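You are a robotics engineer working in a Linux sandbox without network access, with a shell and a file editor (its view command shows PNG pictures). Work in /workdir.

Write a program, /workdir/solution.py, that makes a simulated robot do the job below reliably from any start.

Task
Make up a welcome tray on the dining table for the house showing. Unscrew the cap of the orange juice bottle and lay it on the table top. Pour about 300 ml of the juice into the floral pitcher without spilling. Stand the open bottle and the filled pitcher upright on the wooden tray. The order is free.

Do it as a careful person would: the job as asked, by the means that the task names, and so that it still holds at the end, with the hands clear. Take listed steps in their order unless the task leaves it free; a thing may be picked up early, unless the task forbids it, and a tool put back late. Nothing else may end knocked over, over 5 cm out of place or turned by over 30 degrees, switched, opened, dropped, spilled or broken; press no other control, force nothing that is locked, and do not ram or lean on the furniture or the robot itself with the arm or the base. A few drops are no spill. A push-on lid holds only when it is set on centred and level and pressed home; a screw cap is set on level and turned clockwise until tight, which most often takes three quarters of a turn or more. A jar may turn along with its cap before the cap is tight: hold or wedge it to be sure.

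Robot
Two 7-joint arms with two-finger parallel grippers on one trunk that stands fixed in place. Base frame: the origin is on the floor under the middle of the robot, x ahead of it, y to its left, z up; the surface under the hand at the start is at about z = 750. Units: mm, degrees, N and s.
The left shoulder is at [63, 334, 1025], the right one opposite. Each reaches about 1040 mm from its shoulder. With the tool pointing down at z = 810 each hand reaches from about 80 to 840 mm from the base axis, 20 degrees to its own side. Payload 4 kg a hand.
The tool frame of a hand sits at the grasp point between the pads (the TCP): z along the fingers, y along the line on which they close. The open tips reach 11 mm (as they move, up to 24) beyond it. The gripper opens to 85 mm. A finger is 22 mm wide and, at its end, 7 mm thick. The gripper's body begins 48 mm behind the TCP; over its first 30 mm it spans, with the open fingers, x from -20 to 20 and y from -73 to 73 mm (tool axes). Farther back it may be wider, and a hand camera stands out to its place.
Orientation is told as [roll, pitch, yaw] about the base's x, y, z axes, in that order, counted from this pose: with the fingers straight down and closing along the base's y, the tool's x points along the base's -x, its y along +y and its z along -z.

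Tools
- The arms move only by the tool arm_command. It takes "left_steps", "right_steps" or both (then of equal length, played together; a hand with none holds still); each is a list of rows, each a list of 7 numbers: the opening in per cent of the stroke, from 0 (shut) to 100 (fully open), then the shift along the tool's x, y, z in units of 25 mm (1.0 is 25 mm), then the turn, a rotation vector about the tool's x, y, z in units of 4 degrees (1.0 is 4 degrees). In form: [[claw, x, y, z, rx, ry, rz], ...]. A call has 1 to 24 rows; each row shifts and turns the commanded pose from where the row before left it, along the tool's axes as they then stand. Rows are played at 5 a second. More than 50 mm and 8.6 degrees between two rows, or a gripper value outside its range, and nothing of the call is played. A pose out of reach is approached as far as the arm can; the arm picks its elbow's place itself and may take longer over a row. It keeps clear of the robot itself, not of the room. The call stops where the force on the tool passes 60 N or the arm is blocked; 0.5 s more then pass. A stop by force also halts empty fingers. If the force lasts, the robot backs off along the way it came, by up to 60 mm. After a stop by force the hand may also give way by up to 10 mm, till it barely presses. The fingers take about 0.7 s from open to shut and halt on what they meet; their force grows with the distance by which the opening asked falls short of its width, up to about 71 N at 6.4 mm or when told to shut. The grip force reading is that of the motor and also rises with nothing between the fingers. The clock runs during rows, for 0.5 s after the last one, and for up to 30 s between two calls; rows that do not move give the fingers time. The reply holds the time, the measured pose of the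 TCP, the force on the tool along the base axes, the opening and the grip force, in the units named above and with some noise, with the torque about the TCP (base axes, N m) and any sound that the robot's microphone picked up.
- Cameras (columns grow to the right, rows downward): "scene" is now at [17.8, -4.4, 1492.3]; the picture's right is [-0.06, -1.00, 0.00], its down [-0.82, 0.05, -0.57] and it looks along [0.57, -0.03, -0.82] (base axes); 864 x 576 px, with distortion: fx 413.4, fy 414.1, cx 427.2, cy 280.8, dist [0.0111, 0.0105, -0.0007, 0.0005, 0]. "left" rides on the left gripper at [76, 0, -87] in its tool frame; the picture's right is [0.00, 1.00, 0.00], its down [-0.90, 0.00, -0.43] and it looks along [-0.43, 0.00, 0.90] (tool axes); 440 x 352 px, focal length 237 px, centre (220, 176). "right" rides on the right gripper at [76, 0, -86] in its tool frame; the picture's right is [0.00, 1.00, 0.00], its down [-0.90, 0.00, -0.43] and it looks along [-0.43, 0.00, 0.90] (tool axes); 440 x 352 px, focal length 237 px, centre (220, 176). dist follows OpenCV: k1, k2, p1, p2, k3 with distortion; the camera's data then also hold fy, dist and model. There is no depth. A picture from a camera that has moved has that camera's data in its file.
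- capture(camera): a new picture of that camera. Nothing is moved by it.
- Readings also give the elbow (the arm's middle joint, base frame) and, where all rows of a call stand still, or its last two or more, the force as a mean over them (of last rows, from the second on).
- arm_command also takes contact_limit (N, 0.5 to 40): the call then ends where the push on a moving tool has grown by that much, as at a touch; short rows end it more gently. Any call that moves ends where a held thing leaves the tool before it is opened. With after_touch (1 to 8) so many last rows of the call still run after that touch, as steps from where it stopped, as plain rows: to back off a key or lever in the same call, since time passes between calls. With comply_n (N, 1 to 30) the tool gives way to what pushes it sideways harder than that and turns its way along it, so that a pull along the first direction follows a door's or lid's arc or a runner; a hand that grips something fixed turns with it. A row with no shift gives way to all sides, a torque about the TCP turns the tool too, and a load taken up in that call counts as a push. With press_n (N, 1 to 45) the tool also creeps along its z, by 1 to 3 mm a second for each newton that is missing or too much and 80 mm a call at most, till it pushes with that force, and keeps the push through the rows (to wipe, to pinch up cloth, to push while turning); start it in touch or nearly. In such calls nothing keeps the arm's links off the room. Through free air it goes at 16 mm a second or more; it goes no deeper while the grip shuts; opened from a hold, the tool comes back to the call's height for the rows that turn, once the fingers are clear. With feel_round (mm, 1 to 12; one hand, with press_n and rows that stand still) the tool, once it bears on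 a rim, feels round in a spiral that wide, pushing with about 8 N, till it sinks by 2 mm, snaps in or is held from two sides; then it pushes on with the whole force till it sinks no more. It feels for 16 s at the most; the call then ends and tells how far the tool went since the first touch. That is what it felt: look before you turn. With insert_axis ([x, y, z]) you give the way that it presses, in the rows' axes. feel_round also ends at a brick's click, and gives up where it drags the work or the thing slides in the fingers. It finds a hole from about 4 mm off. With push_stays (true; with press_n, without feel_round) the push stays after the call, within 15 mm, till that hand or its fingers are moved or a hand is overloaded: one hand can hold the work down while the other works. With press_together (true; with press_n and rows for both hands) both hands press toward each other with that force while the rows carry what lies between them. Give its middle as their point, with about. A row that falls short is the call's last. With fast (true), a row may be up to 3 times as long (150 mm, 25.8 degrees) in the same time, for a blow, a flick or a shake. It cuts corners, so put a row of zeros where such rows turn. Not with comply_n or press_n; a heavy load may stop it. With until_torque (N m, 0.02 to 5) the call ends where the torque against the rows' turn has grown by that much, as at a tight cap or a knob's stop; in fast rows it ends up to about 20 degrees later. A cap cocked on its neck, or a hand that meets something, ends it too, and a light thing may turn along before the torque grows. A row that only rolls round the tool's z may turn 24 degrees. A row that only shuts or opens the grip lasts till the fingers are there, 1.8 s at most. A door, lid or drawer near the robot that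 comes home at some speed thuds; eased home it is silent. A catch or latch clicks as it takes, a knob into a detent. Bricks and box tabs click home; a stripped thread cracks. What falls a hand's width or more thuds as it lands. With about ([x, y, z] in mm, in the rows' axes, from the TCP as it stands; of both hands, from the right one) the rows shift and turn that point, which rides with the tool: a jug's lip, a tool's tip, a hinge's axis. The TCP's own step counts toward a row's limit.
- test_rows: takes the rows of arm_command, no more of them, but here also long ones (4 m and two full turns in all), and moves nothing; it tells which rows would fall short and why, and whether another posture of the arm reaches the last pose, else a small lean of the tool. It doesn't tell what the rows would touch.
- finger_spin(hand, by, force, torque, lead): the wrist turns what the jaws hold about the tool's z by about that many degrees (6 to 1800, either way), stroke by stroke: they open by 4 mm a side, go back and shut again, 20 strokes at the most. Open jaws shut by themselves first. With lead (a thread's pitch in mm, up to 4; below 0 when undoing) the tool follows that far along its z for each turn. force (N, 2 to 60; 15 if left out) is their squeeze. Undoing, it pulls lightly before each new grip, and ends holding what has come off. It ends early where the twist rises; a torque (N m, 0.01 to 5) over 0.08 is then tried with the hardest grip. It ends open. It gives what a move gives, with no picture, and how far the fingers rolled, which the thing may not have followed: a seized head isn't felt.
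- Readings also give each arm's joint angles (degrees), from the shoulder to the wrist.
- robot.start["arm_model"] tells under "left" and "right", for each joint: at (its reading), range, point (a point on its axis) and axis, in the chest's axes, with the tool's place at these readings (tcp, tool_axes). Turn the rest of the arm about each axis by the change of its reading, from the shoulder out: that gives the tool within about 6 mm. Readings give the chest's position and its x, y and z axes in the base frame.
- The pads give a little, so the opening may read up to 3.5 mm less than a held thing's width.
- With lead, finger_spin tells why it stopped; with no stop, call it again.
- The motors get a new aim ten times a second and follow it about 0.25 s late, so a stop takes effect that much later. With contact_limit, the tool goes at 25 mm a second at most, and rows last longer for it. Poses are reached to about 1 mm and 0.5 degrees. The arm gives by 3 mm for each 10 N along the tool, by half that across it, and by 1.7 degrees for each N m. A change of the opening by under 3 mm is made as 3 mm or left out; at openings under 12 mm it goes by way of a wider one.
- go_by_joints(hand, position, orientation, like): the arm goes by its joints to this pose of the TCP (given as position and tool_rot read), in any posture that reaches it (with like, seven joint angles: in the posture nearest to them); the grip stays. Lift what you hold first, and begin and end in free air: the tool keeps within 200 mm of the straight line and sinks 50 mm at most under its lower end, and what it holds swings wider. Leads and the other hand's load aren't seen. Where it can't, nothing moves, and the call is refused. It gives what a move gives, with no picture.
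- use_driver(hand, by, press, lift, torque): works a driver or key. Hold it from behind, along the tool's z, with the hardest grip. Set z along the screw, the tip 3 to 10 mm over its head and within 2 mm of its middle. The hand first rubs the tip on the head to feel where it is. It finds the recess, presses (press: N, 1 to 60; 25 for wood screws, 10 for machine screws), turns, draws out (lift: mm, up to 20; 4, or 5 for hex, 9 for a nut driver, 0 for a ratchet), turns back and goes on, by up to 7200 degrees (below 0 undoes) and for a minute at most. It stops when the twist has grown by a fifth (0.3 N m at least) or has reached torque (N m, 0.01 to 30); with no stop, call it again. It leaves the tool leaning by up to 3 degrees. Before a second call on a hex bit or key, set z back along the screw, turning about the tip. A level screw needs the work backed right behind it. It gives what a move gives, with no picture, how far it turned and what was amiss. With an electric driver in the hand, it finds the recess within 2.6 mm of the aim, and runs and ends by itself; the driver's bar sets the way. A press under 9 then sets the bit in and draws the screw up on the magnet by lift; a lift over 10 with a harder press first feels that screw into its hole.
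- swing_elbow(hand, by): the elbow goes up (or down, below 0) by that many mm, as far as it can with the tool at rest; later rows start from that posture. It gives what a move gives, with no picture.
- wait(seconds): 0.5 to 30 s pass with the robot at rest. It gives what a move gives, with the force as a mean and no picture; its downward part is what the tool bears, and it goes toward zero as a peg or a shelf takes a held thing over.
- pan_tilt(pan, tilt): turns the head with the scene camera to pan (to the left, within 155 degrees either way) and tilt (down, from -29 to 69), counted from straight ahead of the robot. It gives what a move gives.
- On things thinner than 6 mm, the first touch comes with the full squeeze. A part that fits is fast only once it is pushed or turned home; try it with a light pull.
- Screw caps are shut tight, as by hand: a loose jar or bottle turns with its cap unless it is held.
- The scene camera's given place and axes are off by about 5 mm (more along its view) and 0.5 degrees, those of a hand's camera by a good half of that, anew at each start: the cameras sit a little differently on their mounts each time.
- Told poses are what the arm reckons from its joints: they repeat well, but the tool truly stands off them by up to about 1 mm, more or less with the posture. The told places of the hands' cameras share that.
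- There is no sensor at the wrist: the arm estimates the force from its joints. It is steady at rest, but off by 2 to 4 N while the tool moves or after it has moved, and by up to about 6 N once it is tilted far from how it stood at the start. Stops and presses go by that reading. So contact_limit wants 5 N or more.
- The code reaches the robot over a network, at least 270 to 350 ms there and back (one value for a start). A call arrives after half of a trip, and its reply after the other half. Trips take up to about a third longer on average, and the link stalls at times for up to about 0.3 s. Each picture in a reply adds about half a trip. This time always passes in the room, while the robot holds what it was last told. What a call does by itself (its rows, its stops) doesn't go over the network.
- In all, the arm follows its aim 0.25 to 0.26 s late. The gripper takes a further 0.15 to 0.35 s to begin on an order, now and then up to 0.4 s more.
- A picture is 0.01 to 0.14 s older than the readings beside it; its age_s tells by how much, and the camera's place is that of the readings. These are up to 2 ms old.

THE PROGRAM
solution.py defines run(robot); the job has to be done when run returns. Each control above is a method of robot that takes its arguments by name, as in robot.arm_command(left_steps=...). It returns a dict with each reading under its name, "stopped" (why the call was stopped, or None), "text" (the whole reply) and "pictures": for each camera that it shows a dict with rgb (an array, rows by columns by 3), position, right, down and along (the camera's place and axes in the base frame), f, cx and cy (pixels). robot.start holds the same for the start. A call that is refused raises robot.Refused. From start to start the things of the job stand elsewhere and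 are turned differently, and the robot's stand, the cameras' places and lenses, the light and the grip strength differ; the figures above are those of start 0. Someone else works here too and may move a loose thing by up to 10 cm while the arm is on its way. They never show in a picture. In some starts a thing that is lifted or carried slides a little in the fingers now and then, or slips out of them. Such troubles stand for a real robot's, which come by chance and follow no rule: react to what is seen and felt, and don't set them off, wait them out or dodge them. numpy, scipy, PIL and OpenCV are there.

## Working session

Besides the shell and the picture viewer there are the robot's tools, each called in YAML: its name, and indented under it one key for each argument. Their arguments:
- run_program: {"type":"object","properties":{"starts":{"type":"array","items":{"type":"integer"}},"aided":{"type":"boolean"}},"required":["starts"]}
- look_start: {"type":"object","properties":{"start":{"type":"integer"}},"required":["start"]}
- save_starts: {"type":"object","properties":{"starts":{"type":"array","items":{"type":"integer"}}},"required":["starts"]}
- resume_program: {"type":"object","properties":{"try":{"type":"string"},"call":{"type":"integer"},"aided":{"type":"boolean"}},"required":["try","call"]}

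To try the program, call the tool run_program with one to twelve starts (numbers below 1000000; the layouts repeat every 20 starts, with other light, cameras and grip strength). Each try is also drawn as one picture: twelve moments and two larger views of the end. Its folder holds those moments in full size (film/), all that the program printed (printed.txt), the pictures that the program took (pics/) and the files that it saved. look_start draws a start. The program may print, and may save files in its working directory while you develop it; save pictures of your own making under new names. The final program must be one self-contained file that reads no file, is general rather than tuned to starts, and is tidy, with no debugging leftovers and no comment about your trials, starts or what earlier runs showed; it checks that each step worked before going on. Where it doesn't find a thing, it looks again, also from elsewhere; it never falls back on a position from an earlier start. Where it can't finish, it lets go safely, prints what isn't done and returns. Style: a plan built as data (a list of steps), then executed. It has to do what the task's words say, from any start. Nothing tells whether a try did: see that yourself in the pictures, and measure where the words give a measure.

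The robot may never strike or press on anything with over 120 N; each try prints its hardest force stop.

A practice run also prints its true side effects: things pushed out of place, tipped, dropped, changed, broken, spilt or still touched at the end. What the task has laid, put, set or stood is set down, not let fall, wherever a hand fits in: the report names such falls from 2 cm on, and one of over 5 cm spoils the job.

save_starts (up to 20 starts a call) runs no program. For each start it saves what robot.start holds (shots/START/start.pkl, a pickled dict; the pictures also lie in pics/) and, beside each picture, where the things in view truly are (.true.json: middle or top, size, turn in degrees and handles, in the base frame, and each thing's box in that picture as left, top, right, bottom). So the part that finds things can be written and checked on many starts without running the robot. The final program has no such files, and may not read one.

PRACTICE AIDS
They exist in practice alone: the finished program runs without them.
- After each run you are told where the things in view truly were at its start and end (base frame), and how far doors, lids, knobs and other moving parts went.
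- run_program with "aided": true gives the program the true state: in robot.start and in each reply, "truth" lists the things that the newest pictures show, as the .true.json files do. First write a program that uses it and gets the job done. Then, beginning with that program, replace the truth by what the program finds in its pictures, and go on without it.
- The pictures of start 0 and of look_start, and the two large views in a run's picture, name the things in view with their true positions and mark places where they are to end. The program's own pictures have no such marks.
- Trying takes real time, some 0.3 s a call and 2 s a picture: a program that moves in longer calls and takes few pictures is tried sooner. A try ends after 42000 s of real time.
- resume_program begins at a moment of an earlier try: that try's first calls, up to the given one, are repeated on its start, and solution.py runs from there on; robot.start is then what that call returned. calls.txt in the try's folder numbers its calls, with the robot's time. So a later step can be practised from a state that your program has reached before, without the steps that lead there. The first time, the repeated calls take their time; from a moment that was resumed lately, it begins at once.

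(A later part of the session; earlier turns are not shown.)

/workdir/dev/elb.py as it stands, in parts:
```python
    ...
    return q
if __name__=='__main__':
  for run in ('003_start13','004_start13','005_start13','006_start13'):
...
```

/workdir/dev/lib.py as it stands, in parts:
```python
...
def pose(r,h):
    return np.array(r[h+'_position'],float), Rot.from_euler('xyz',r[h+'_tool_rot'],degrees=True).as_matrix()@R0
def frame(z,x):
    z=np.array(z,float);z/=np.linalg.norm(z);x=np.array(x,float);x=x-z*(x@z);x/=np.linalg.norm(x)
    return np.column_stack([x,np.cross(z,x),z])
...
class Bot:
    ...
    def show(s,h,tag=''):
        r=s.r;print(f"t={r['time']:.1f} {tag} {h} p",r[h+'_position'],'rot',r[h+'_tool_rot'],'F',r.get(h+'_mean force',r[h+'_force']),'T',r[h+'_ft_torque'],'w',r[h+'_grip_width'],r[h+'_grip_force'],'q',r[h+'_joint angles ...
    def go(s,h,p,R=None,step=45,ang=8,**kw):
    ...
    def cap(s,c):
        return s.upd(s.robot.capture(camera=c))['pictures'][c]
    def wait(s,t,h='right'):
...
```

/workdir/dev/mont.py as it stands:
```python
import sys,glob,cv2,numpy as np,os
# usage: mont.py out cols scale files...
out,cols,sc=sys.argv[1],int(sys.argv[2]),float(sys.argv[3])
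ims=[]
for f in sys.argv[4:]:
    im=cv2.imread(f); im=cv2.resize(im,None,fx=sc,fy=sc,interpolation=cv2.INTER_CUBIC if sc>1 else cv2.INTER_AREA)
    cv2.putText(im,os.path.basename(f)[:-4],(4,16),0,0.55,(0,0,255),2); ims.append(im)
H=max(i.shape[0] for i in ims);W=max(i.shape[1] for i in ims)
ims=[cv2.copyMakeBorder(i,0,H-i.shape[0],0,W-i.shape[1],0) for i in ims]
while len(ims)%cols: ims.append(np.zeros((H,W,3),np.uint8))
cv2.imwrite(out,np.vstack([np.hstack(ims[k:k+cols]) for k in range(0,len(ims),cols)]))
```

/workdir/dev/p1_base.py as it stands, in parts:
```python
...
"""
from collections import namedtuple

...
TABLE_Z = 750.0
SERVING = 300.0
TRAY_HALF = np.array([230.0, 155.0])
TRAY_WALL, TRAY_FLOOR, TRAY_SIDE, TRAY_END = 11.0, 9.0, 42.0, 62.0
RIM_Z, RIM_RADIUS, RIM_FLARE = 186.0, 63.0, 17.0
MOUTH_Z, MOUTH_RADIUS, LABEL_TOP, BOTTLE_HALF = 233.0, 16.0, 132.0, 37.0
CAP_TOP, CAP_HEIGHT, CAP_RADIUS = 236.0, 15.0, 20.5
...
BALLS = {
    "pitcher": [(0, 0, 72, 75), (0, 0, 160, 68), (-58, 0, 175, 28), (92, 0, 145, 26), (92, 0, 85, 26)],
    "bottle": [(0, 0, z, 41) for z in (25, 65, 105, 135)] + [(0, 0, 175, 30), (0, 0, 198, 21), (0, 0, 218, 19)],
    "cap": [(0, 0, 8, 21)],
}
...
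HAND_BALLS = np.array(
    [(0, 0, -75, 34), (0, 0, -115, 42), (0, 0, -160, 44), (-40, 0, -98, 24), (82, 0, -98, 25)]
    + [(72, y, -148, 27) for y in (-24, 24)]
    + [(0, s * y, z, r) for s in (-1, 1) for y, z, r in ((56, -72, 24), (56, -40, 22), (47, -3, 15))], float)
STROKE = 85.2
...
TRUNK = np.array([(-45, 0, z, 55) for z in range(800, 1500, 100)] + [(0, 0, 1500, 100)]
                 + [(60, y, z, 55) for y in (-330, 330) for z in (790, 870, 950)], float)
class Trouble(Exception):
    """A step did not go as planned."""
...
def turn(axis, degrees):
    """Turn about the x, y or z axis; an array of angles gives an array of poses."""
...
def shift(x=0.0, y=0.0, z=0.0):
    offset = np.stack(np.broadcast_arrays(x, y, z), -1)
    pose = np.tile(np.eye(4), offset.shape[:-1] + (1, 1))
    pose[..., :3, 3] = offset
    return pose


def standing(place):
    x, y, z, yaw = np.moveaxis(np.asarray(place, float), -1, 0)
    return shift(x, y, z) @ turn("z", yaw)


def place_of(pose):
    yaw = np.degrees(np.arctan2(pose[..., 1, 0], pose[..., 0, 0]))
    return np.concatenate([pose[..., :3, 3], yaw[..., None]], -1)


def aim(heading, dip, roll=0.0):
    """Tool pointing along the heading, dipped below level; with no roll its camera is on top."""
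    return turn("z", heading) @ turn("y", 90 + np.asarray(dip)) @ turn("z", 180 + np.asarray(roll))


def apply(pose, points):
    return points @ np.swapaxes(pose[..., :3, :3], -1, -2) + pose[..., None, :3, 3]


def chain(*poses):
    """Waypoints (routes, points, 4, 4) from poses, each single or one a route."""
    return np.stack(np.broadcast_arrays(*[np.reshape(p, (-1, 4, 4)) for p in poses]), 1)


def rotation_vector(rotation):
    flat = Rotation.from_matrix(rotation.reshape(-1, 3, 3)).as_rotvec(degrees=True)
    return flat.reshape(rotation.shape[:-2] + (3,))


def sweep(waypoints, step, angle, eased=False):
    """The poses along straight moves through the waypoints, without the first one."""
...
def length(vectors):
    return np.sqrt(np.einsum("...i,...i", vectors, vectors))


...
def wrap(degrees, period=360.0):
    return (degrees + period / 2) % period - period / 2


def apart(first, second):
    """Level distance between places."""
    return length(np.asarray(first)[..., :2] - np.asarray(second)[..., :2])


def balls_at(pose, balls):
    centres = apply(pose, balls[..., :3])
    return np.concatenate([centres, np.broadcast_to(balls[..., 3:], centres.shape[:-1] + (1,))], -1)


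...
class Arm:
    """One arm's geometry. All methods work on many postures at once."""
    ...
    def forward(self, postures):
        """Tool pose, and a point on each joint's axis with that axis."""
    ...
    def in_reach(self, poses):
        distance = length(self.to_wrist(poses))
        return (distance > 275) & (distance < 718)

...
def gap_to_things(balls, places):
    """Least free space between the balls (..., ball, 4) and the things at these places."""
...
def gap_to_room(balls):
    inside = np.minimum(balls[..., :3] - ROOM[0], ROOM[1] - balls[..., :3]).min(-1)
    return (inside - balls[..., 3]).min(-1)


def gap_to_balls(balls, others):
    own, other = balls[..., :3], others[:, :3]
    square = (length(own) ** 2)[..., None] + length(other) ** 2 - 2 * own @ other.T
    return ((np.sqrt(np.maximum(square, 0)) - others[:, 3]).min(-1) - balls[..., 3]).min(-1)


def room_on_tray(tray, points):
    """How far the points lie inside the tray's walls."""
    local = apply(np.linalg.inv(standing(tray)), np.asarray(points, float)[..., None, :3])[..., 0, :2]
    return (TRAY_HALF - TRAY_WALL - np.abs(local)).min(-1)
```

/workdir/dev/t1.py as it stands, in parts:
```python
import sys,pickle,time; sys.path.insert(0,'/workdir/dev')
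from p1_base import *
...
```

View /workdir/v/all_scene.png

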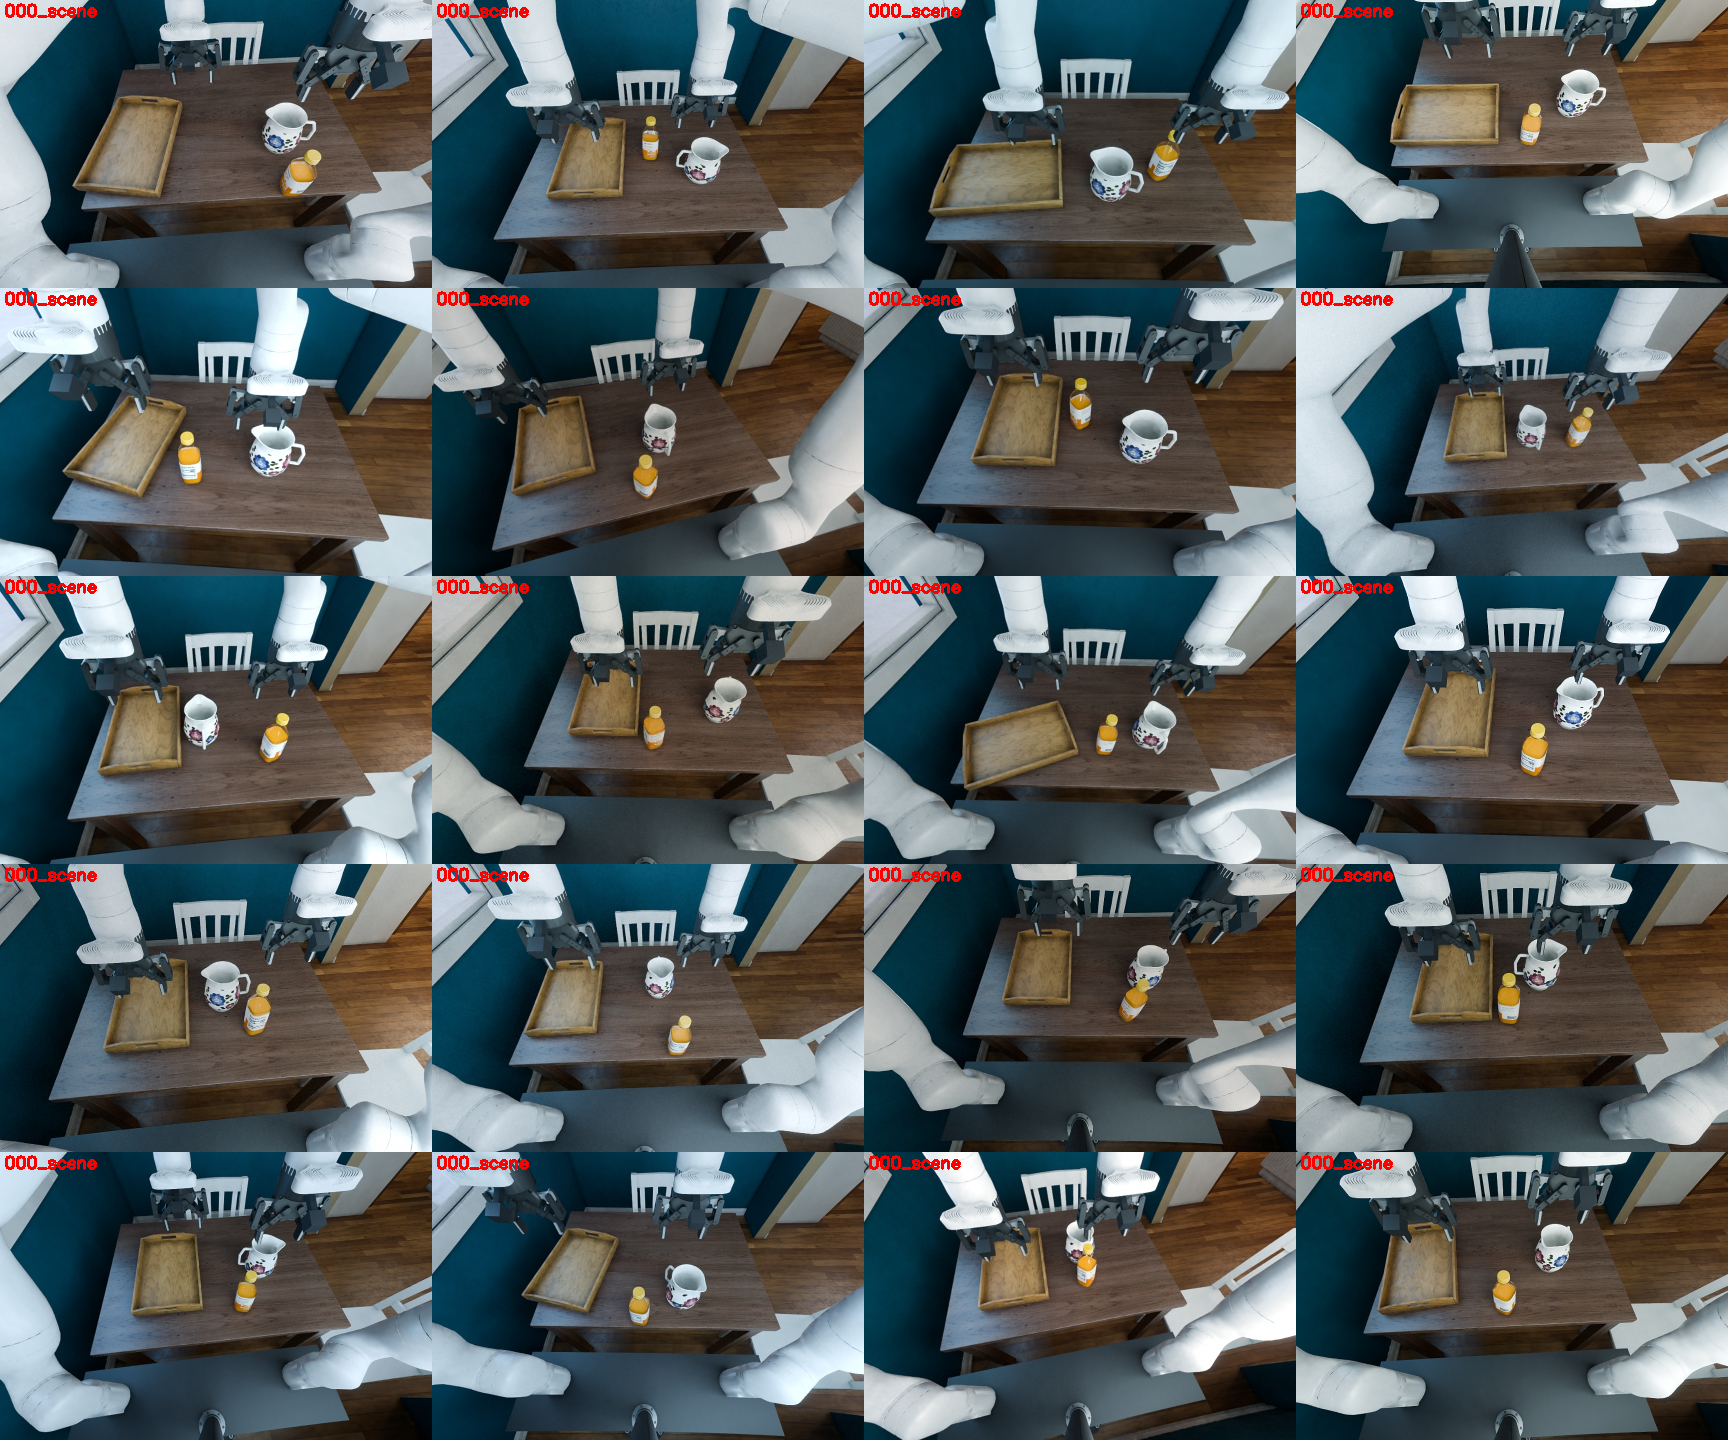

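```bash
cd /workdir; cat runs/006_start13/printed.txt | cut -c1-260 | head -30; grep -h -i -A3 "spin" runs/003_start13/printed.txt | cut -c1-600 | head -20; python3 dev/mont.py v/a.png 4 1 keep/r006/{114,122,133,136,142,147,150,156}_left.png keep/r006/{077,113,141,155}_right.png
```

```text
t=127.5 wait right p [317.8, -156.2, 979.3] rot [-0.7, 77.8, -93.3] F [1.41, 3.01, -5.42] T [-0.29, -0.28, 0.18] w 62.8 46.4 q [-70.2, 62.0, -65.0, 137.6, -40.9, 34.7, 139.6]  
t=131.3 go right p [341.0, -62.6, 977.1] rot [0.1, 77.5, -99.3] F [1.5, 3.0, -4.0] T [-0.39, -0.18, 0.29] w 62.8 46.3 q [-53.7, 83.8, -86.3, 145.2, -28.1, -11.8, 115.8]  
t=137.5 go right p [526.7, 455.4, 948.5] rot [-0.8, 77.8, -125.8] F [1.8, 3.6, -3.5] T [-0.44, -0.06, -0.05] w 62.8 46.3 q [34.7, 94.6, -93.9, 66.5, -12.5, -47.7, 103.6]  
t=139.3 wait right p [526.8, 455.3, 948.1] rot [-0.8, 77.8, -125.8] F [1.75, 3.5, -3.61] T [-0.42, -0.06, -0.04] w 62.8 46.4 q [34.7, 94.6, -93.9, 66.5, -12.4, -47.7, 103.6]  
t=144.2 tilt 60 right p [530.7, 452.5, 946.3] rot [-83.2, 29.4, 158.9] F [1.2, 3.3, -4.5] T [-0.42, -0.31, -0.05] w 63.2 46.8 q [32.9, 110.5, -119.2, 67.4, -9.4, -33.2, 72.8]  
t=145.6 tilt 65 right p [526.3, 456.2, 953.3] rot [-84.6, 24.4, 158.2] F [0.8, 3.6, -4.0] T [-0.4, -0.33, -0.1] w 63.2 47.0 q [33.9, 111.3, -121.5, 67.3, -8.9, -32.8, 69.6]  
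t=149.0 tilt 70 right p [524.2, 457.0, 958.1] rot [-85.6, 19.4, 157.8] F [1.1, 3.0, -4.2] T [-0.33, -0.43, 0.12] w 63.2 46.6 q [34.5, 112.1, -123.6, 67.5, -8.8, -32.3, 66.5]  
t=156.3 wait right p [524.6, 456.9, 958.5] rot [-85.6, 19.5, 157.8] F [0.84, 2.94, -4.26] T [-0.29, -0.42, 0.09] w 63.2 46.5 q [34.4, 112.0, -123.6, 67.5, -8.9, -32.3, 66.6]  
   TRUTH {'name': 'orange juice bottle', 'centre': [538.0, 455.0, 963.0], 'yaw': -34.0, 'tilt': 70, 'foot_top_z': [888.0, 1037.0]}
t=159.2 tilt 60 right p [531.2, 452.5, 947.7] rot [-83.4, 29.3, 158.6] F [0.4, 4.0, -4.1] T [-0.57, -0.28, -0.1] w 63.2 46.6 q [33.0, 110.6, -119.4, 67.4, -9.0, -33.3, 72.5]  
t=163.2 tilt 0 right p [527.8, 455.2, 946.3] rot [0.1, 77.9, -125.0] F [0.8, 3.6, -3.5] T [-0.51, 0.04, -0.11] w 62.8 46.2 q [34.7, 94.7, -93.7, 66.4, -12.1, -47.6, 103.4]  
t=166.0 wait right p [527.8, 455.2, 946.5] rot [-0.4, 78.0, -125.5] F [0.68, 3.56, -3.43] T [-0.5, 0.06, -0.1] w 62.8 46.7 q [34.7, 94.8, -93.8, 66.4, -12.0, -47.6, 103.3]  
t=171.6 tilt 60 right p [529.1, 454.0, 946.7] rot [-82.9, 29.4, 159.0] F [1.1, 2.6, -3.7] T [-0.4, -0.2, 0.05] w 63.2 46.6 q [33.0, 110.1, -118.7, 67.3, -9.6, -33.6, 72.3]  
t=173.6 tilt 70 right p [524.9, 457.1, 958.2] rot [-85.8, 19.5, 157.7] F [1.1, 3.6, -4.7] T [-0.34, -0.37, 0.06] w 63.2 47.2 q [34.4, 112.1, -123.3, 67.5, -8.4, -32.1, 66.0]  
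t=177.0 tilt 75 right p [522.7, 458.1, 963.9] rot [-86.9, 14.9, 157.4] F [0.9, 4.1, -4.4] T [-0.33, -0.35, -0.06] w 63.2 46.4 q [35.3, 113.1, -126.2, 67.6, -8.2, -31.8, 64.0]  
t=184.2 wait right p [522.8, 458.0, 964.2] rot [-86.9, 14.9, 157.4] F [0.89, 4.14, -4.48] T [-0.33, -0.36, -0.06] w 63.2 46.6 q [35.3, 113.1, -126.2, 67.6, -8.2, -31.8, 64.0]  
   TRUTH {'name': 'orange juice bottle', 'centre': [536.0, 455.0, 968.0], 'yaw': -33.0, 'tilt': 75, 'foot_top_z': [901.0, 1034.0]}
t=187.6 tilt 60 right p [530.3, 452.7, 947.5] rot [-82.8, 28.9, 158.8] F [0.0, 4.5, -3.3] T [-0.44, -0.17, -0.14] w 63.2 47.2 q [33.0, 110.1, -118.9, 67.4, -9.8, -33.9, 72.1]  
t=191.4 tilt 0 right p [527.8, 454.8, 947.7] rot [-1.2, 78.2, -126.1] F [0.0, 4.7, -5.4] T [-0.28, -0.26, -0.26] w 62.8 46.6 q [34.4, 94.7, -93.6, 66.7, -11.8, -47.2, 102.9]  
t=194.2 wait right p [528.6, 455.4, 946.6] rot [-0.4, 78.3, -125.2] F [0.49, 3.75, -4.5] T [-0.43, -0.19, -0.16] w 62.8 46.2 q [34.5, 94.7, -93.4, 66.4, -11.6, -47.0, 102.8]  
t=199.0 tilt 60 right p [530.7, 452.7, 947.8] rot [-82.8, 29.4, 159.1] F [1.9, 4.2, -3.6] T [-0.6, -0.27, 0.15] w 63.2 46.4 q [32.8, 109.9, -118.5, 67.4, -10.0, -33.5, 72.5]  
t=201.2 tilt 74 right p [522.5, 458.4, 962.7] rot [-86.9, 15.5, 157.2] F [0.5, 4.2, -3.0] T [-0.57, -0.24, -0.16] w 63.2 46.8 q [35.2, 113.0, -125.5, 67.5, -7.5, -31.7, 63.4]  
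t=204.6 tilt 79 right p [521.6, 459.1, 969.6] rot [-87.6, 11.0, 157.4] F [0.7, 3.6, -4.5] T [-0.26, -0.34, 0.0] w 63.2 46.8 q [35.8, 113.5, -127.8, 67.5, -8.4, -31.2, 61.8]  
t=211.9 wait right p [521.7, 459.0, 969.8] rot [-87.7, 11.0, 157.4] F [0.66, 3.59, -4.4] T [-0.28, -0.33, -0.02] w 63.2 47.0 q [35.8, 113.4, -127.8, 67.5, -8.4, -31.2, 61.8]  
   TRUTH {'name': 'orange juice bottle', 'centre': [536.0, 456.0, 972.0], 'yaw': -33.0, 'tilt': 79, 'foot_top_z': [913.0, 1031.0]}
t=215.6 tilt 60 right p [530.5, 453.3, 947.5] rot [-83.1, 29.2, 158.8] F [1.3, 4.5, -3.5] T [-0.61, -0.31, -0.05] w 63.2 46.9 q [32.8, 109.9, -118.2, 67.3, -9.2, -33.4, 71.3]  
t=219.4 tilt 0 right p [528.1, 455.0, 946.9] rot [-1.6, 77.7, -126.8] F [0.2, 3.6, -4.6] T [-0.27, -0.13, -0.24] w 62.8 46.4 q [34.7, 94.3, -93.1, 66.3, -12.7, -47.5, 102.7]  
t=222.2 wait right p [528.1, 454.7, 946.7] rot [0.0, 77.9, -125.2] F [-0.24, 3.66, -4.77] T [-0.3, -0.18, -0.32] w 62.8 45.9 q [34.6, 94.3, -92.9, 66.5, -12.3, -47.7, 102.6]  
t=227.0 tilt 60 right p [530.8, 452.7, 947.3] rot [-83.3, 29.4, 158.7] F [1.5, 3.9, -3.9] T [-0.38, -0.19, -0.01] w 63.2 46.7 q [32.9, 110.2, -118.6, 67.4, -9.0, -33.4, 71.7]  
t=230.3 tilt 78 right p [522.6, 458.5, 968.9] rot [-87.4, 11.7, 157.3] F [0.6, 4.5, -3.4] T [-0.39, -0.31, -0.07] w 63.2 47.0 q [35.8, 113.4, -127.7, 67.6, -8.5, -31.6, 62.4]  
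```

View /workdir/v/a.png

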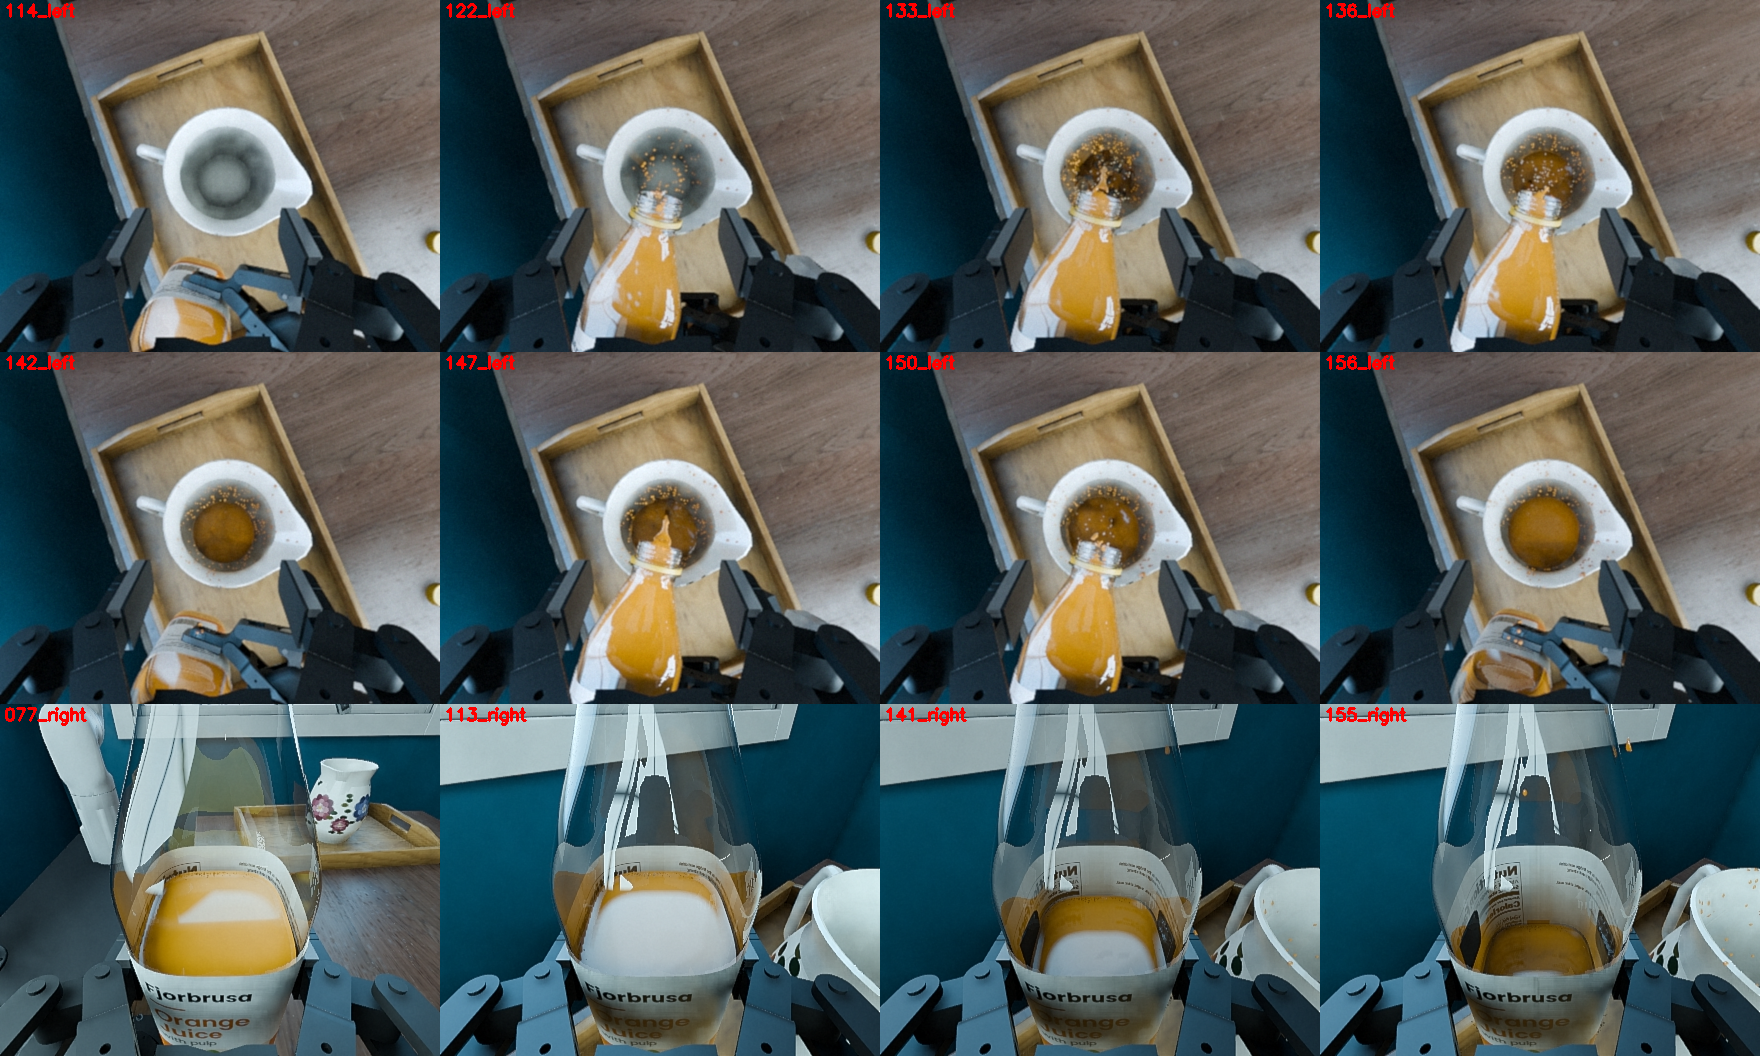

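```bash
cd /workdir; cat > dev/p3_plan.py <<'E'


# ---------------------------------------------------------------- the controls

class Rig:
    """The robot's controls in terms of poses."""

    def __init__(self, robot):
        self.robot, self.reading = robot, robot.start
        self.arms = {hand: Arm(hand, robot.start) for hand in ("left", "right")}
        self.opening = dict.fromkeys(self.arms, STROKE)

    def call(self, control, **arguments):
        """Runs a control; tells why it stopped early, if it did."""
        try:
            self.reading = getattr(self.robot, control)(**arguments)
        except self.robot.Refused as refusal:
            raise Trouble(f"{control} was refused: {refusal}") from refusal
        return self.reading["stopped"]

    def pose(self, hand):
        pose = shift(*self.reading[hand + "_position"])
        angles = self.reading[hand + "_tool_rot"]
        pose[:3, :3] = Rotation.from_euler("xyz", angles, degrees=True).as_matrix() * [-1, 1, -1]
        return pose

    def posture(self, hand):
        return np.array(self.reading[hand + "_joint angles"], float)

    def balls(self, hand):
        return self.arms[hand].balls(self.posture(hand))

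    def width(self, hand):
        return self.reading[hand + "_grip_width"]

    def view(self, camera):
        picture = self.robot.capture(camera=camera)["pictures"][camera]
        return View(picture, self, camera)

    def play(self, hand, poses, **limits):
        """Sends up to 24 poses as one call's rows."""
        steps = np.linalg.inv(np.concatenate([[self.pose(hand)], poses[:-1]])) @ poses
        claw = np.full(len(poses), 100 * self.opening[hand] / STROKE)
        rows = np.column_stack([claw, steps[:, :3, 3] / 25, rotation_vector(steps[:, :3, :3]) / 4])
        return self.call("arm_command", **{hand + "_steps": rows.round(4).tolist()}, **limits)

    def follow(self, hand, poses, **limits):
        """Plays the poses and makes sure that the hand got there."""
        for part in np.array_split(poses, (len(poses) + 23) // 24):
            stopped = self.play(hand, part, **limits)
            error = np.linalg.inv(part[-1]) @ self.pose(hand)
            if stopped or length(error[:3, 3]) > 10 or length(rotation_vector(error[:3, :3])) > 4:
                raise Trouble(f"the {hand} hand did not get through: {stopped or 'it fell short'}")

    def move(self, hand, *waypoints, pace=1.0, **limits):
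        """Straight moves through the waypoints, each begun and ended softly."""
        for waypoint in waypoints:
            for stage in sweep(chain(self.pose(hand), waypoint), 23 * 30 * pace, 23 * 5 * pace)[0]:
                self.follow(hand, sweep(chain(self.pose(hand), stage), 30 * pace, 5 * pace, eased=True)[0], **limits)

    def sink(self, hand, depth):
        """Lowers the hand slowly by up to the depth; tells whether it met something."""
        poses = raised(self.pose(hand), -np.linspace(0, depth, 25)[1:])
        return bool(self.play(hand, poses, contact_limit=7))

    def grip(self, hand, opening):
        self.opening[hand] = opening
        self.play(hand, self.pose(hand)[None])

    def travel(self, hand, postures):
        """Takes the arm through the postures by its joints, in pieces short enough to keep to that way."""
        for goal in postures:
            first = self.posture(hand)
            pieces = int(np.ceil(np.max((np.abs(goal - first) - 2) / [40, 40, 50, 50, 80, 70, 400])))
            for posture in np.linspace(first, goal, pieces + 1)[1:]:
                pose = self.arms[hand].forward(posture)[0]
                angles = Rotation.from_matrix(pose[:3, :3] * [-1, 1, -1]).as_euler("xyz", degrees=True)
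                stopped = self.call("go_by_joints", hand=hand, position=pose[:3, 3].tolist(),
                                    orientation=angles.tolist(), like=posture.tolist())
                if stopped or np.abs(self.posture(hand) - posture).max() > 25:
                    raise Trouble(f"the {hand} arm did not get through: {stopped or 'it took another posture'}")


# ---------------------------------------------------------------- planning

CARRY_Z = TABLE_Z + TRAY_END + 30
LANDING = 30.0
# Grips are tool poses in the thing's frame.
SIDE_GRIP = shift(-4, 0, 100) @ aim(0, 12)
CAP_GRIP = shift(z=CAP_HEIGHT + 9) @ aim(0, 90)
# How wide the jaws open, the widths they read on a good hold, and how far back the hand stops to look.
Hold = namedtuple("Hold", "opening narrowest widest standoffs")
HOLDS = {"pitcher": Hold(47, 2, 14, (120, 50)), "bottle": Hold(STROKE, 55, 76, (150, 68)), "cap": Hold(68, 34, 46, (100, 40))}
# Tilt of the bottle; how far its lip then is short of the pitcher's axis and above the rim.
POUR_PATH = np.array([(0, 150, 145), (30, 95, 118), (55, 40, 80), (68, 20, 50), (80, 20, 37), (98, 18, 30)], float)
CAMERA_ON_HAND = (76.0, 0.0, -87.0)

# A stretch of a route: waypoints, the things to keep clear of, and the balls of a load in the tool frame.
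Leg = namedtuple("Leg", "waypoints places load", defaults=[None])
# The chosen draw, the posture it begins in and the waypoints of each leg.
Route = namedtuple("Route", "hand draw posture legs cost")


def without(places, *names):
    return {name: place for name, place in places.items() if name not in names}


def load_balls(name, grips):
    return balls_at(np.linalg.inv(grips), np.array(BALLS[name], float))


def cheapest(routes, purpose):
    routes = [route for route in routes if route]
    if not routes:
        raise Trouble(f"there is no free way to {purpose}")
    return min(routes, key=lambda route: route.cost)


def tilted_bottle(pitcher, heading, way, tilt):
    """The bottle's pose on the pouring path; it tips to the hand's right (way 1) or left (way -1)."""
    short, above = (np.interp(tilt, POUR_PATH[:, 0], POUR_PATH[:, k]) for k in (1, 2))
    lip = shift(*pitcher[:3]) @ turn("z", heading - 90 * way) @ shift(-short, 0, RIM_Z + above)
    return lip @ turn("y", tilt) @ shift(-MOUTH_RADIUS, 0, -MOUTH_Z) @ turn("z", 90 * way)


class Planner:
    """Draws many routes for a move and picks the best one that the arm can follow freely."""

    DRAWS, BATCH = 6000, 120

    def __init__(self, rig):
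        self.rig, self.random = rig, np.random.default_rng(1)

    def draw(self, low, high, share=1.0):
        """Even draws; all but the given share of them are zero."""
        return self.random.uniform(low, high, self.DRAWS) * (self.random.random(self.DRAWS) < share)

    def either(self, *values):
        return self.random.choice(values, self.DRAWS)

    def other_arm(self, hand):
        return self.rig.balls("left" if hand == "right" else "right")[4:]

    def gaps(self, hand, postures, places, obstacles, load=None):
        """Least free space around the arm and its load."""
        balls, obstacles = self.rig.arms[hand].balls(postures)[..., 4:, :], np.concatenate([TRUNK, obstacles])
        gaps = [gap_to_things(balls, places), gap_to_room(balls), gap_to_balls(balls, obstacles) - 10]
        if load is not None:
            gaps += [gap_to_things(load, without(places, "tray", "cap")), gap_to_balls(load, obstacles)]
        return np.min(gaps, 0)

    def choose(self, hand, legs, cost, from_here=False, obstacles=None):
        """The best route, begun in the present posture or in any; None if there is none."""
        arm, count = self.rig.arms[hand], self.DRAWS
        obstacles = self.other_arm(hand) if obstacles is None else obstacles
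        legs = [Leg(np.broadcast_to(way, (count,) + way.shape[1:]), places,
                    None if load is None else np.broadcast_to(load, (count,) + load.shape[-2:]))
                for way, places, load in legs]
        usable = np.isfinite(cost) & np.all([arm.in_reach(leg.waypoints[:, from_here:]).all(1) for leg in legs], 0)
        order = np.flatnonzero(usable)[np.argsort(cost[usable])][:15 * self.BATCH]
        best = None
        for number, begin in enumerate(range(0, len(order), self.BATCH)):
            rows = order[begin:begin + self.BATCH]
            if best and (number > 3 or best.cost < cost[rows[0]] + 0.3):
                break
            if from_here:
                first = np.tile(self.rig.posture(hand), (len(rows), 1))
            else:
                first = arm.postures(legs[0].waypoints[rows, 0], self.draw(-25, 60)[rows], self.either(False, True)[rows])
            reserve, gap, postures = arm.reserve(first) + 99 * from_here, np.full(len(rows), 99.0), first
            for leg in legs:
                going = (reserve > 0) & (gap > 8)
                rows, first, reserve, gap, postures = (a[going] for a in (rows, first, reserve, gap, postures))
                if len(rows):
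                    path = sweep(leg.waypoints[rows], 45, 14)
                    passed = arm.follow(postures, path)
                    load = None if leg.load is None else balls_at(path, leg.load[rows, None])
                    gap = np.minimum(gap, self.gaps(hand, passed, leg.places, obstacles, load).min(1))
                    reserve, postures = np.minimum(reserve, arm.reserve(passed).min(1)), passed[:, -1]
            total = cost[rows] + 3 * (1 - reserve / 15).clip(0) ** 2 + 5 * (1 - gap / 50).clip(0) ** 2
            for k in np.flatnonzero((reserve > 0) & (gap > 8)):
                if best is None or total[k] < best.cost:
                    best = Route(hand, rows[k], first[k], [leg.waypoints[rows[k]] for leg in legs], total[k])
        return best

    def passage(self, hand, goal, places):
        """Postures that lead the empty hand to the goal posture, joint by joint."""
        first, shares = self.rig.posture(hand), np.linspace(0, 1, 16)[:, None]
        for spread in (np.zeros(1), np.linspace(5, 30, 150), np.linspace(30, 60, 400)):
            vias = ((first + goal) / 2 + self.random.normal(0, spread[:, None], (len(spread), 7)))[:, None]
            path = np.concatenate([first + (vias - first) * shares, vias + (goal - vias) * shares], 1)
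            gaps = self.gaps(hand, path, places, self.other_arm(hand))
            ramp = 6 * np.arange(32) - 3
            needed = np.minimum(np.minimum(gaps[0, 0] + ramp, gaps[0, -1] + ramp[::-1]), 50)
            free = (gaps >= needed).all(1) & (self.rig.arms[hand].reserve(vias[:, 0]) > -5)
            if free.any():
                return [vias[np.argmax(free), 0], goal] if spread.any() else [goal]
        raise Trouble(f"there is no free way for the {hand} arm")

    def carry(self, start, goals):
        """A thing's poses from its place up, across by a point on or off the line, to just over the goals."""
        top, over = np.array(np.broadcast_to(start, goals.shape)), goals.copy()
        top[:, 2], over[:, 2] = np.maximum(top[:, 2], CARRY_Z), np.maximum(over[:, 2], CARRY_Z)
        over[:, 3] = top[:, 3] + wrap(over[:, 3] - top[:, 3])
        via = (top + over) / 2
        via += self.draw(0, 1, 0.6)[:, None] * self.random.normal(0, 1, via.shape) * [170, 170, 0, 35]
        effort = (apart(top, via) + apart(via, over)) / 600 + np.abs(over[:, 3] - top[:, 3]) / 150
        return chain(*map(standing, (start, top, via, over)), raised(standing(goals), LANDING)), effort

    def delivery(self, name, start, grips, goals, places):
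        """The legs that carry a thing to the goals and draw the hand back, and their effort."""
        poses, effort = self.carry(start, goals)
        end, others = standing(goals) @ grips, without(places, name)
        return [Leg(poses @ np.reshape(grips, (-1, 1, 4, 4)), others, load_balls(name, grips)),
                Leg(chain(end, end @ shift(z=-HOLDS[name].standoffs[0])), others)], effort

    def tray_spots(self, name, places):
        """Places on the tray's floor: well inside, the pitcher at one end, the bottle away from it."""
        half = TRAY_HALF - TRAY_WALL - (95 if name == "pitcher" else 60)
        along, across = self.draw(-half[0], half[0]), self.draw(-half[1], half[1])
        points = apply(standing(places["tray"]), np.column_stack([along, across, np.full(self.DRAWS, TRAY_FLOOR)]))
        spots = np.column_stack([points, self.draw(-180, 180)])
        cost = (1 - room_on_tray(places["tray"], spots) / 120).clip(0) * 2
        reach = apart(spots, self.rig.arms["right"].shoulder)
        if name == "bottle":
            return spots, cost + (200 - apart(spots, places["pitcher"])).clip(0) / 30
        handle = room_on_tray(places["tray"], apply(standing(spots), np.array([[118.0, 0, 0]]))[:, 0])
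        nearer = apart(2 * places["tray"] - spots, self.rig.arms["right"].shoulder) - reach
        cost += (90 - np.abs(along)).clip(0) / 30 + (reach - 870).clip(0) / 25 + (nearer - 40).clip(0) / 100
        return spots, np.where(handle > 15, cost, np.inf)

    def table_spots(self, known, places, radius):
        """Places on the table between points known to be on it, the farther from other things the better."""
        points = self.random.dirichlet(np.full(len(known), 0.6), self.DRAWS) @ known
        gap = gap_to_things(np.column_stack([points, np.full((self.DRAWS, 2), [TABLE_Z, radius])])[:, None], places)
        cost = np.where(gap > 30, 2 * (1 - gap / 120).clip(0) + (400 - points[:, 0]).clip(0) / 60, np.inf)
        return np.column_stack([points, np.full(self.DRAWS, TABLE_Z), self.draw(-180, 180)]), cost

    def fetch_pitcher(self, spots, cost, places):
        """The route of either hand that pinches the rim between handle and spout and takes the pitcher to a spot."""
        routes = []
        for hand in self.rig.arms:
            lean, around = self.draw(0, 32, 0.6), self.either(-1, 1) * self.draw(45, 110)
            grips = (turn("z", around) @ shift(RIM_RADIUS - 3, 0, RIM_Z - 3)
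                     @ aim(180, 90 - RIM_FLARE, self.either(-90, 90)) @ turn("y", lean))
            grasp = standing(places["pitcher"]) @ grips
            legs, effort = self.delivery("pitcher", places["pitcher"], grips, spots, places)
            approach = Leg(chain(grasp @ shift(z=-HOLDS["pitcher"].standoffs[0]), grasp), without(places, "pitcher"))
            routes.append(self.choose(hand, [approach] + legs, cost + effort + lean / 20))
        return cheapest(routes, "fetch the pitcher")

    def fetch_bottle(self, places):
        """The route that brings the right hand to a face of the bottle, such that it can go on to pour."""
        start = places["bottle"] + self.either(0, 90, 180, 270)[:, None] * [0, 0, 0, 1]
        grasp = standing(start) @ SIDE_GRIP
        before = grasp @ shift(z=-HOLDS["bottle"].standoffs[0])
        approach = Leg(chain(raised(before, 160), before, grasp), without(places, "bottle"))
        legs, effort, _ = self.pouring(start, SIDE_GRIP, places)
        return cheapest([self.choose("right", [approach] + legs, effort)], "take the bottle")

    def pouring(self, start, grip, places):
        """The legs that bring the held bottle beside the pitcher and tip it, their effort, their headings and ways."""
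        heading, way = self.draw(-20, 130), self.either(-1, 1)
        poses = chain(*[tilted_bottle(places["pitcher"], heading, way, tilt) for tilt in POUR_PATH[:, 0]])
        carry, effort = self.carry(start, place_of(poses[:, 0]))
        others = without(places, "bottle")
        legs = [Leg(carry[:, :4] @ grip, others, load_balls("bottle", grip)), Leg(poses @ grip, others)]
        over_spout = (1 - np.abs(wrap(heading + 90 * way - places["pitcher"][3], 180)) / 50).clip(0)
        return legs, effort / 2 + 2 * over_spout, np.column_stack([heading, way])

    def unscrewing(self, places):
        """The route that brings the left hand down on the cap with room to turn it; None if it is out of reach."""
        grasp = standing(places["bottle"]) @ shift(z=CAP_TOP - CAP_HEIGHT) @ turn("z", self.draw(-180, 180)) @ CAP_GRIP
        way = chain(grasp @ shift(z=-HOLDS["cap"].standoffs[0]), grasp, grasp @ turn("z", 70), grasp @ turn("z", -70))
        links = self.other_arm("left")[:-len(HAND_BALLS)]
        return self.choose("left", [Leg(way, without(places, "bottle"))], self.draw(0, 0.1), obstacles=links)

    def watching(self, side, places, obstacles):
        """The route to a pose from which the left camera looks down into the pitcher from the given side."""
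        height, lean = self.draw(165, 240), self.draw(2, 30)
        eye = shift(*places["pitcher"][:3]) @ turn("z", side + self.draw(-60, 60)) @ shift(25, 0, RIM_Z + height)
        sight = aim(180, np.degrees(np.arctan2(height + 150, 25)), self.draw(-180, 180))
        pose = eye @ sight @ turn("y", lean) @ np.linalg.inv(shift(*CAMERA_ON_HAND))
        legs = [Leg(chain(raised(pose, 20), pose), places)]
        return cheapest([self.choose("left", legs, height / 100 + np.abs(lean - 14) / 20, obstacles=obstacles)],
                        "look into the pitcher")
E
cat > dev/p4_job.py <<'E'


# ---------------------------------------------------------------- the job

class Job:
    """What is known of the table, and the steps that change it."""

    def __init__(self, robot):
        self.rig = Rig(robot)
        self.planner = Planner(self.rig)
        self.places, self.held = {}, {}
        self.on_table = [self.rig.pose(hand)[:2, 3] for hand in self.rig.arms]
        self.surveyed, self.capped, self.juice, self.tilt = False, True, 0.0, None

    # -- looking

    def locate(self, name, view, near=None):
        return locate(name, view, self.places, near, self.capped)

    def look(self, name, camera):
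        """Finds a thing again near its last place; tells how far it lies from there."""
        last = self.places[name]
        place = self.locate(name, self.rig.view(camera), last)
        if place is None:
            raise Trouble(f"the {name} is not to be seen at its place")
        self.places[name] = place
        return apart(place, last)

    def loose(self):
        """The things that stand by themselves."""
        held = [name for name, _ in self.held.values()]
        return [name for name in ("tray", "pitcher", "bottle") if name not in held]

    def lookouts(self):
        """Views of the table: from the head, turned several ways, then from the free hands."""
        for pan, tilt in ((0, 52), (22, 50), (-22, 50)):
            self.rig.call("pan_tilt", pan=pan, tilt=tilt)
            yield self.rig.view("scene")
        for hand, arm in self.rig.arms.items():
            for side in (230, -30) if hand not in self.held else ():
                self.rest(hand, shift(430, side * arm.side, 1170) @ aim(0, 100))
                yield self.rig.view(hand)
            self.park(hand)

    def survey(self):
        for hand in self.rig.arms:
            self.park(hand)
        missing = self.loose()
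        for view in self.lookouts():
            for name in list(missing):
                place = self.locate(name, view)
                if place is not None:
                    self.on_table += [place[:2]] * (name not in self.places)
                    self.places[name] = place
                    missing.remove(name)
            if not missing:
                self.surveyed = True
                return
        raise Trouble(f"no upright {' or '.join(missing)} is to be seen")

    def on_tray(self, name):
        return name in self.loose() and room_on_tray(self.places["tray"], self.places[name]) > 20

    # -- moving

    def go_to(self, hand, posture):
        self.rig.travel(hand, self.planner.passage(hand, posture, self.places))

    def rest(self, hand, pose):
        self.go_to(hand, self.rig.arms[hand].postures(pose[None], np.array([10.0]), False)[0])

    def park(self, hand):
        """Takes a free hand up to its own side, out of the head's view."""
        if hand not in self.held:
            side = self.rig.arms[hand].side
            self.rest(hand, shift(290, 500 * side, 1180) @ aim(40 * side, 90))

    def withdraw(self, hand):
        """Draws a free hand straight back until it is clear of the things."""
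        for _ in range(3):
            if gap_to_things(self.rig.balls(hand)[-len(HAND_BALLS):], self.places) < 45:
                self.rig.move(hand, self.rig.pose(hand) @ shift(z=-55), pace=0.5)

    def approach(self, hand, name, grip, hold):
        """Brings the open hand to the grip, looking at the thing anew at each stop."""
        for standoff in hold.standoffs:
            self.rig.move(hand, standing(self.places[name]) @ grip @ shift(z=-standoff), pace=0.7)
            self.confirm(name, hand)
        self.rig.move(hand, standing(self.places[name]) @ grip @ shift(z=-standoff))
        self.rig.move(hand, standing(self.places[name]) @ grip, pace=0.2, contact_limit=12)

    def confirm(self, name, camera):
        if self.look(name, camera) > 25:
            raise Trouble(f"the {name} has been moved")

    def take(self, hand, name, route):
        grip = np.linalg.inv(standing(self.places[name])) @ route.legs[0][-1]
        self.rig.grip(hand, HOLDS[name].opening)
        self.go_to(hand, route.posture)
        if len(route.legs[0]) > 2:
            self.confirm(name, hand)
        self.approach(hand, name, grip, HOLDS[name])
        self.held[hand] = name, grip
        self.rig.grip(hand, 0)
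        self.check_hold(hand)

    def holds(self, hand):
        hold = HOLDS[self.held[hand][0]]
        return hold.narrowest < self.rig.width(hand) < hold.widest

    def track(self, hand):
        name, grip = self.held[hand]
        self.places[name] = place_of(self.rig.pose(hand) @ np.linalg.inv(grip))

    def check_hold(self, hand):
        self.track(hand)
        if not self.holds(hand):
            raise Trouble(f"the {self.held[hand][0]} is not in the {hand} hand")

    def carry(self, hand, waypoints):
        for waypoint in waypoints:
            self.rig.move(hand, waypoint, pace=0.6)
            self.check_hold(hand)

    def land(self, hand):
        """Lowers the held thing until it stands."""
        name = self.held[hand][0]
        ground = TABLE_Z + TRAY_FLOOR * (room_on_tray(self.places["tray"], self.places[name]) > 0)
        for _ in range(4):
            before = self.places[name][2]
            touched = self.rig.sink(hand, min(before - ground + 12, 60))
            self.check_hold(hand)
            height = self.places[name][2] - ground
            if touched and (height < 5 or (height < LANDING and before - self.places[name][2] < 2.5)):
                self.places[name][2] = ground
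                return
        raise Trouble(f"the {name} found no footing")

    def release(self, hand):
        name, _ = self.held.pop(hand)
        self.rig.grip(hand, HOLDS[name].opening)
        self.withdraw(hand)

    def deliver(self, hand, spots, cost):
        """Carries the held thing to the best of the spots and stands it there, still held."""
        name, grip = self.held[hand]
        legs, effort = self.planner.delivery(name, self.places[name], grip, spots, self.places)
        route = cheapest([self.planner.choose(hand, legs, cost + effort, from_here=True)], f"set the {name} down")
        self.carry(hand, route.legs[0][1:])
        self.land(hand)

    def table_spots(self, name):
        return self.planner.table_spots(np.array(self.on_table), without(self.places, name), BALLS[name][0][3])

    # -- the steps

    def move_pitcher(self):
        route = self.planner.fetch_pitcher(*self.planner.tray_spots("pitcher", self.places), self.places)
        self.take(route.hand, "pitcher", route)
        self.carry(route.hand, [raised(self.rig.pose(route.hand), CARRY_Z - self.places["pitcher"][2])])
        self.deliver(route.hand, *self.planner.tray_spots("pitcher", self.places))
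        self.release(route.hand)
        self.surveyed = False

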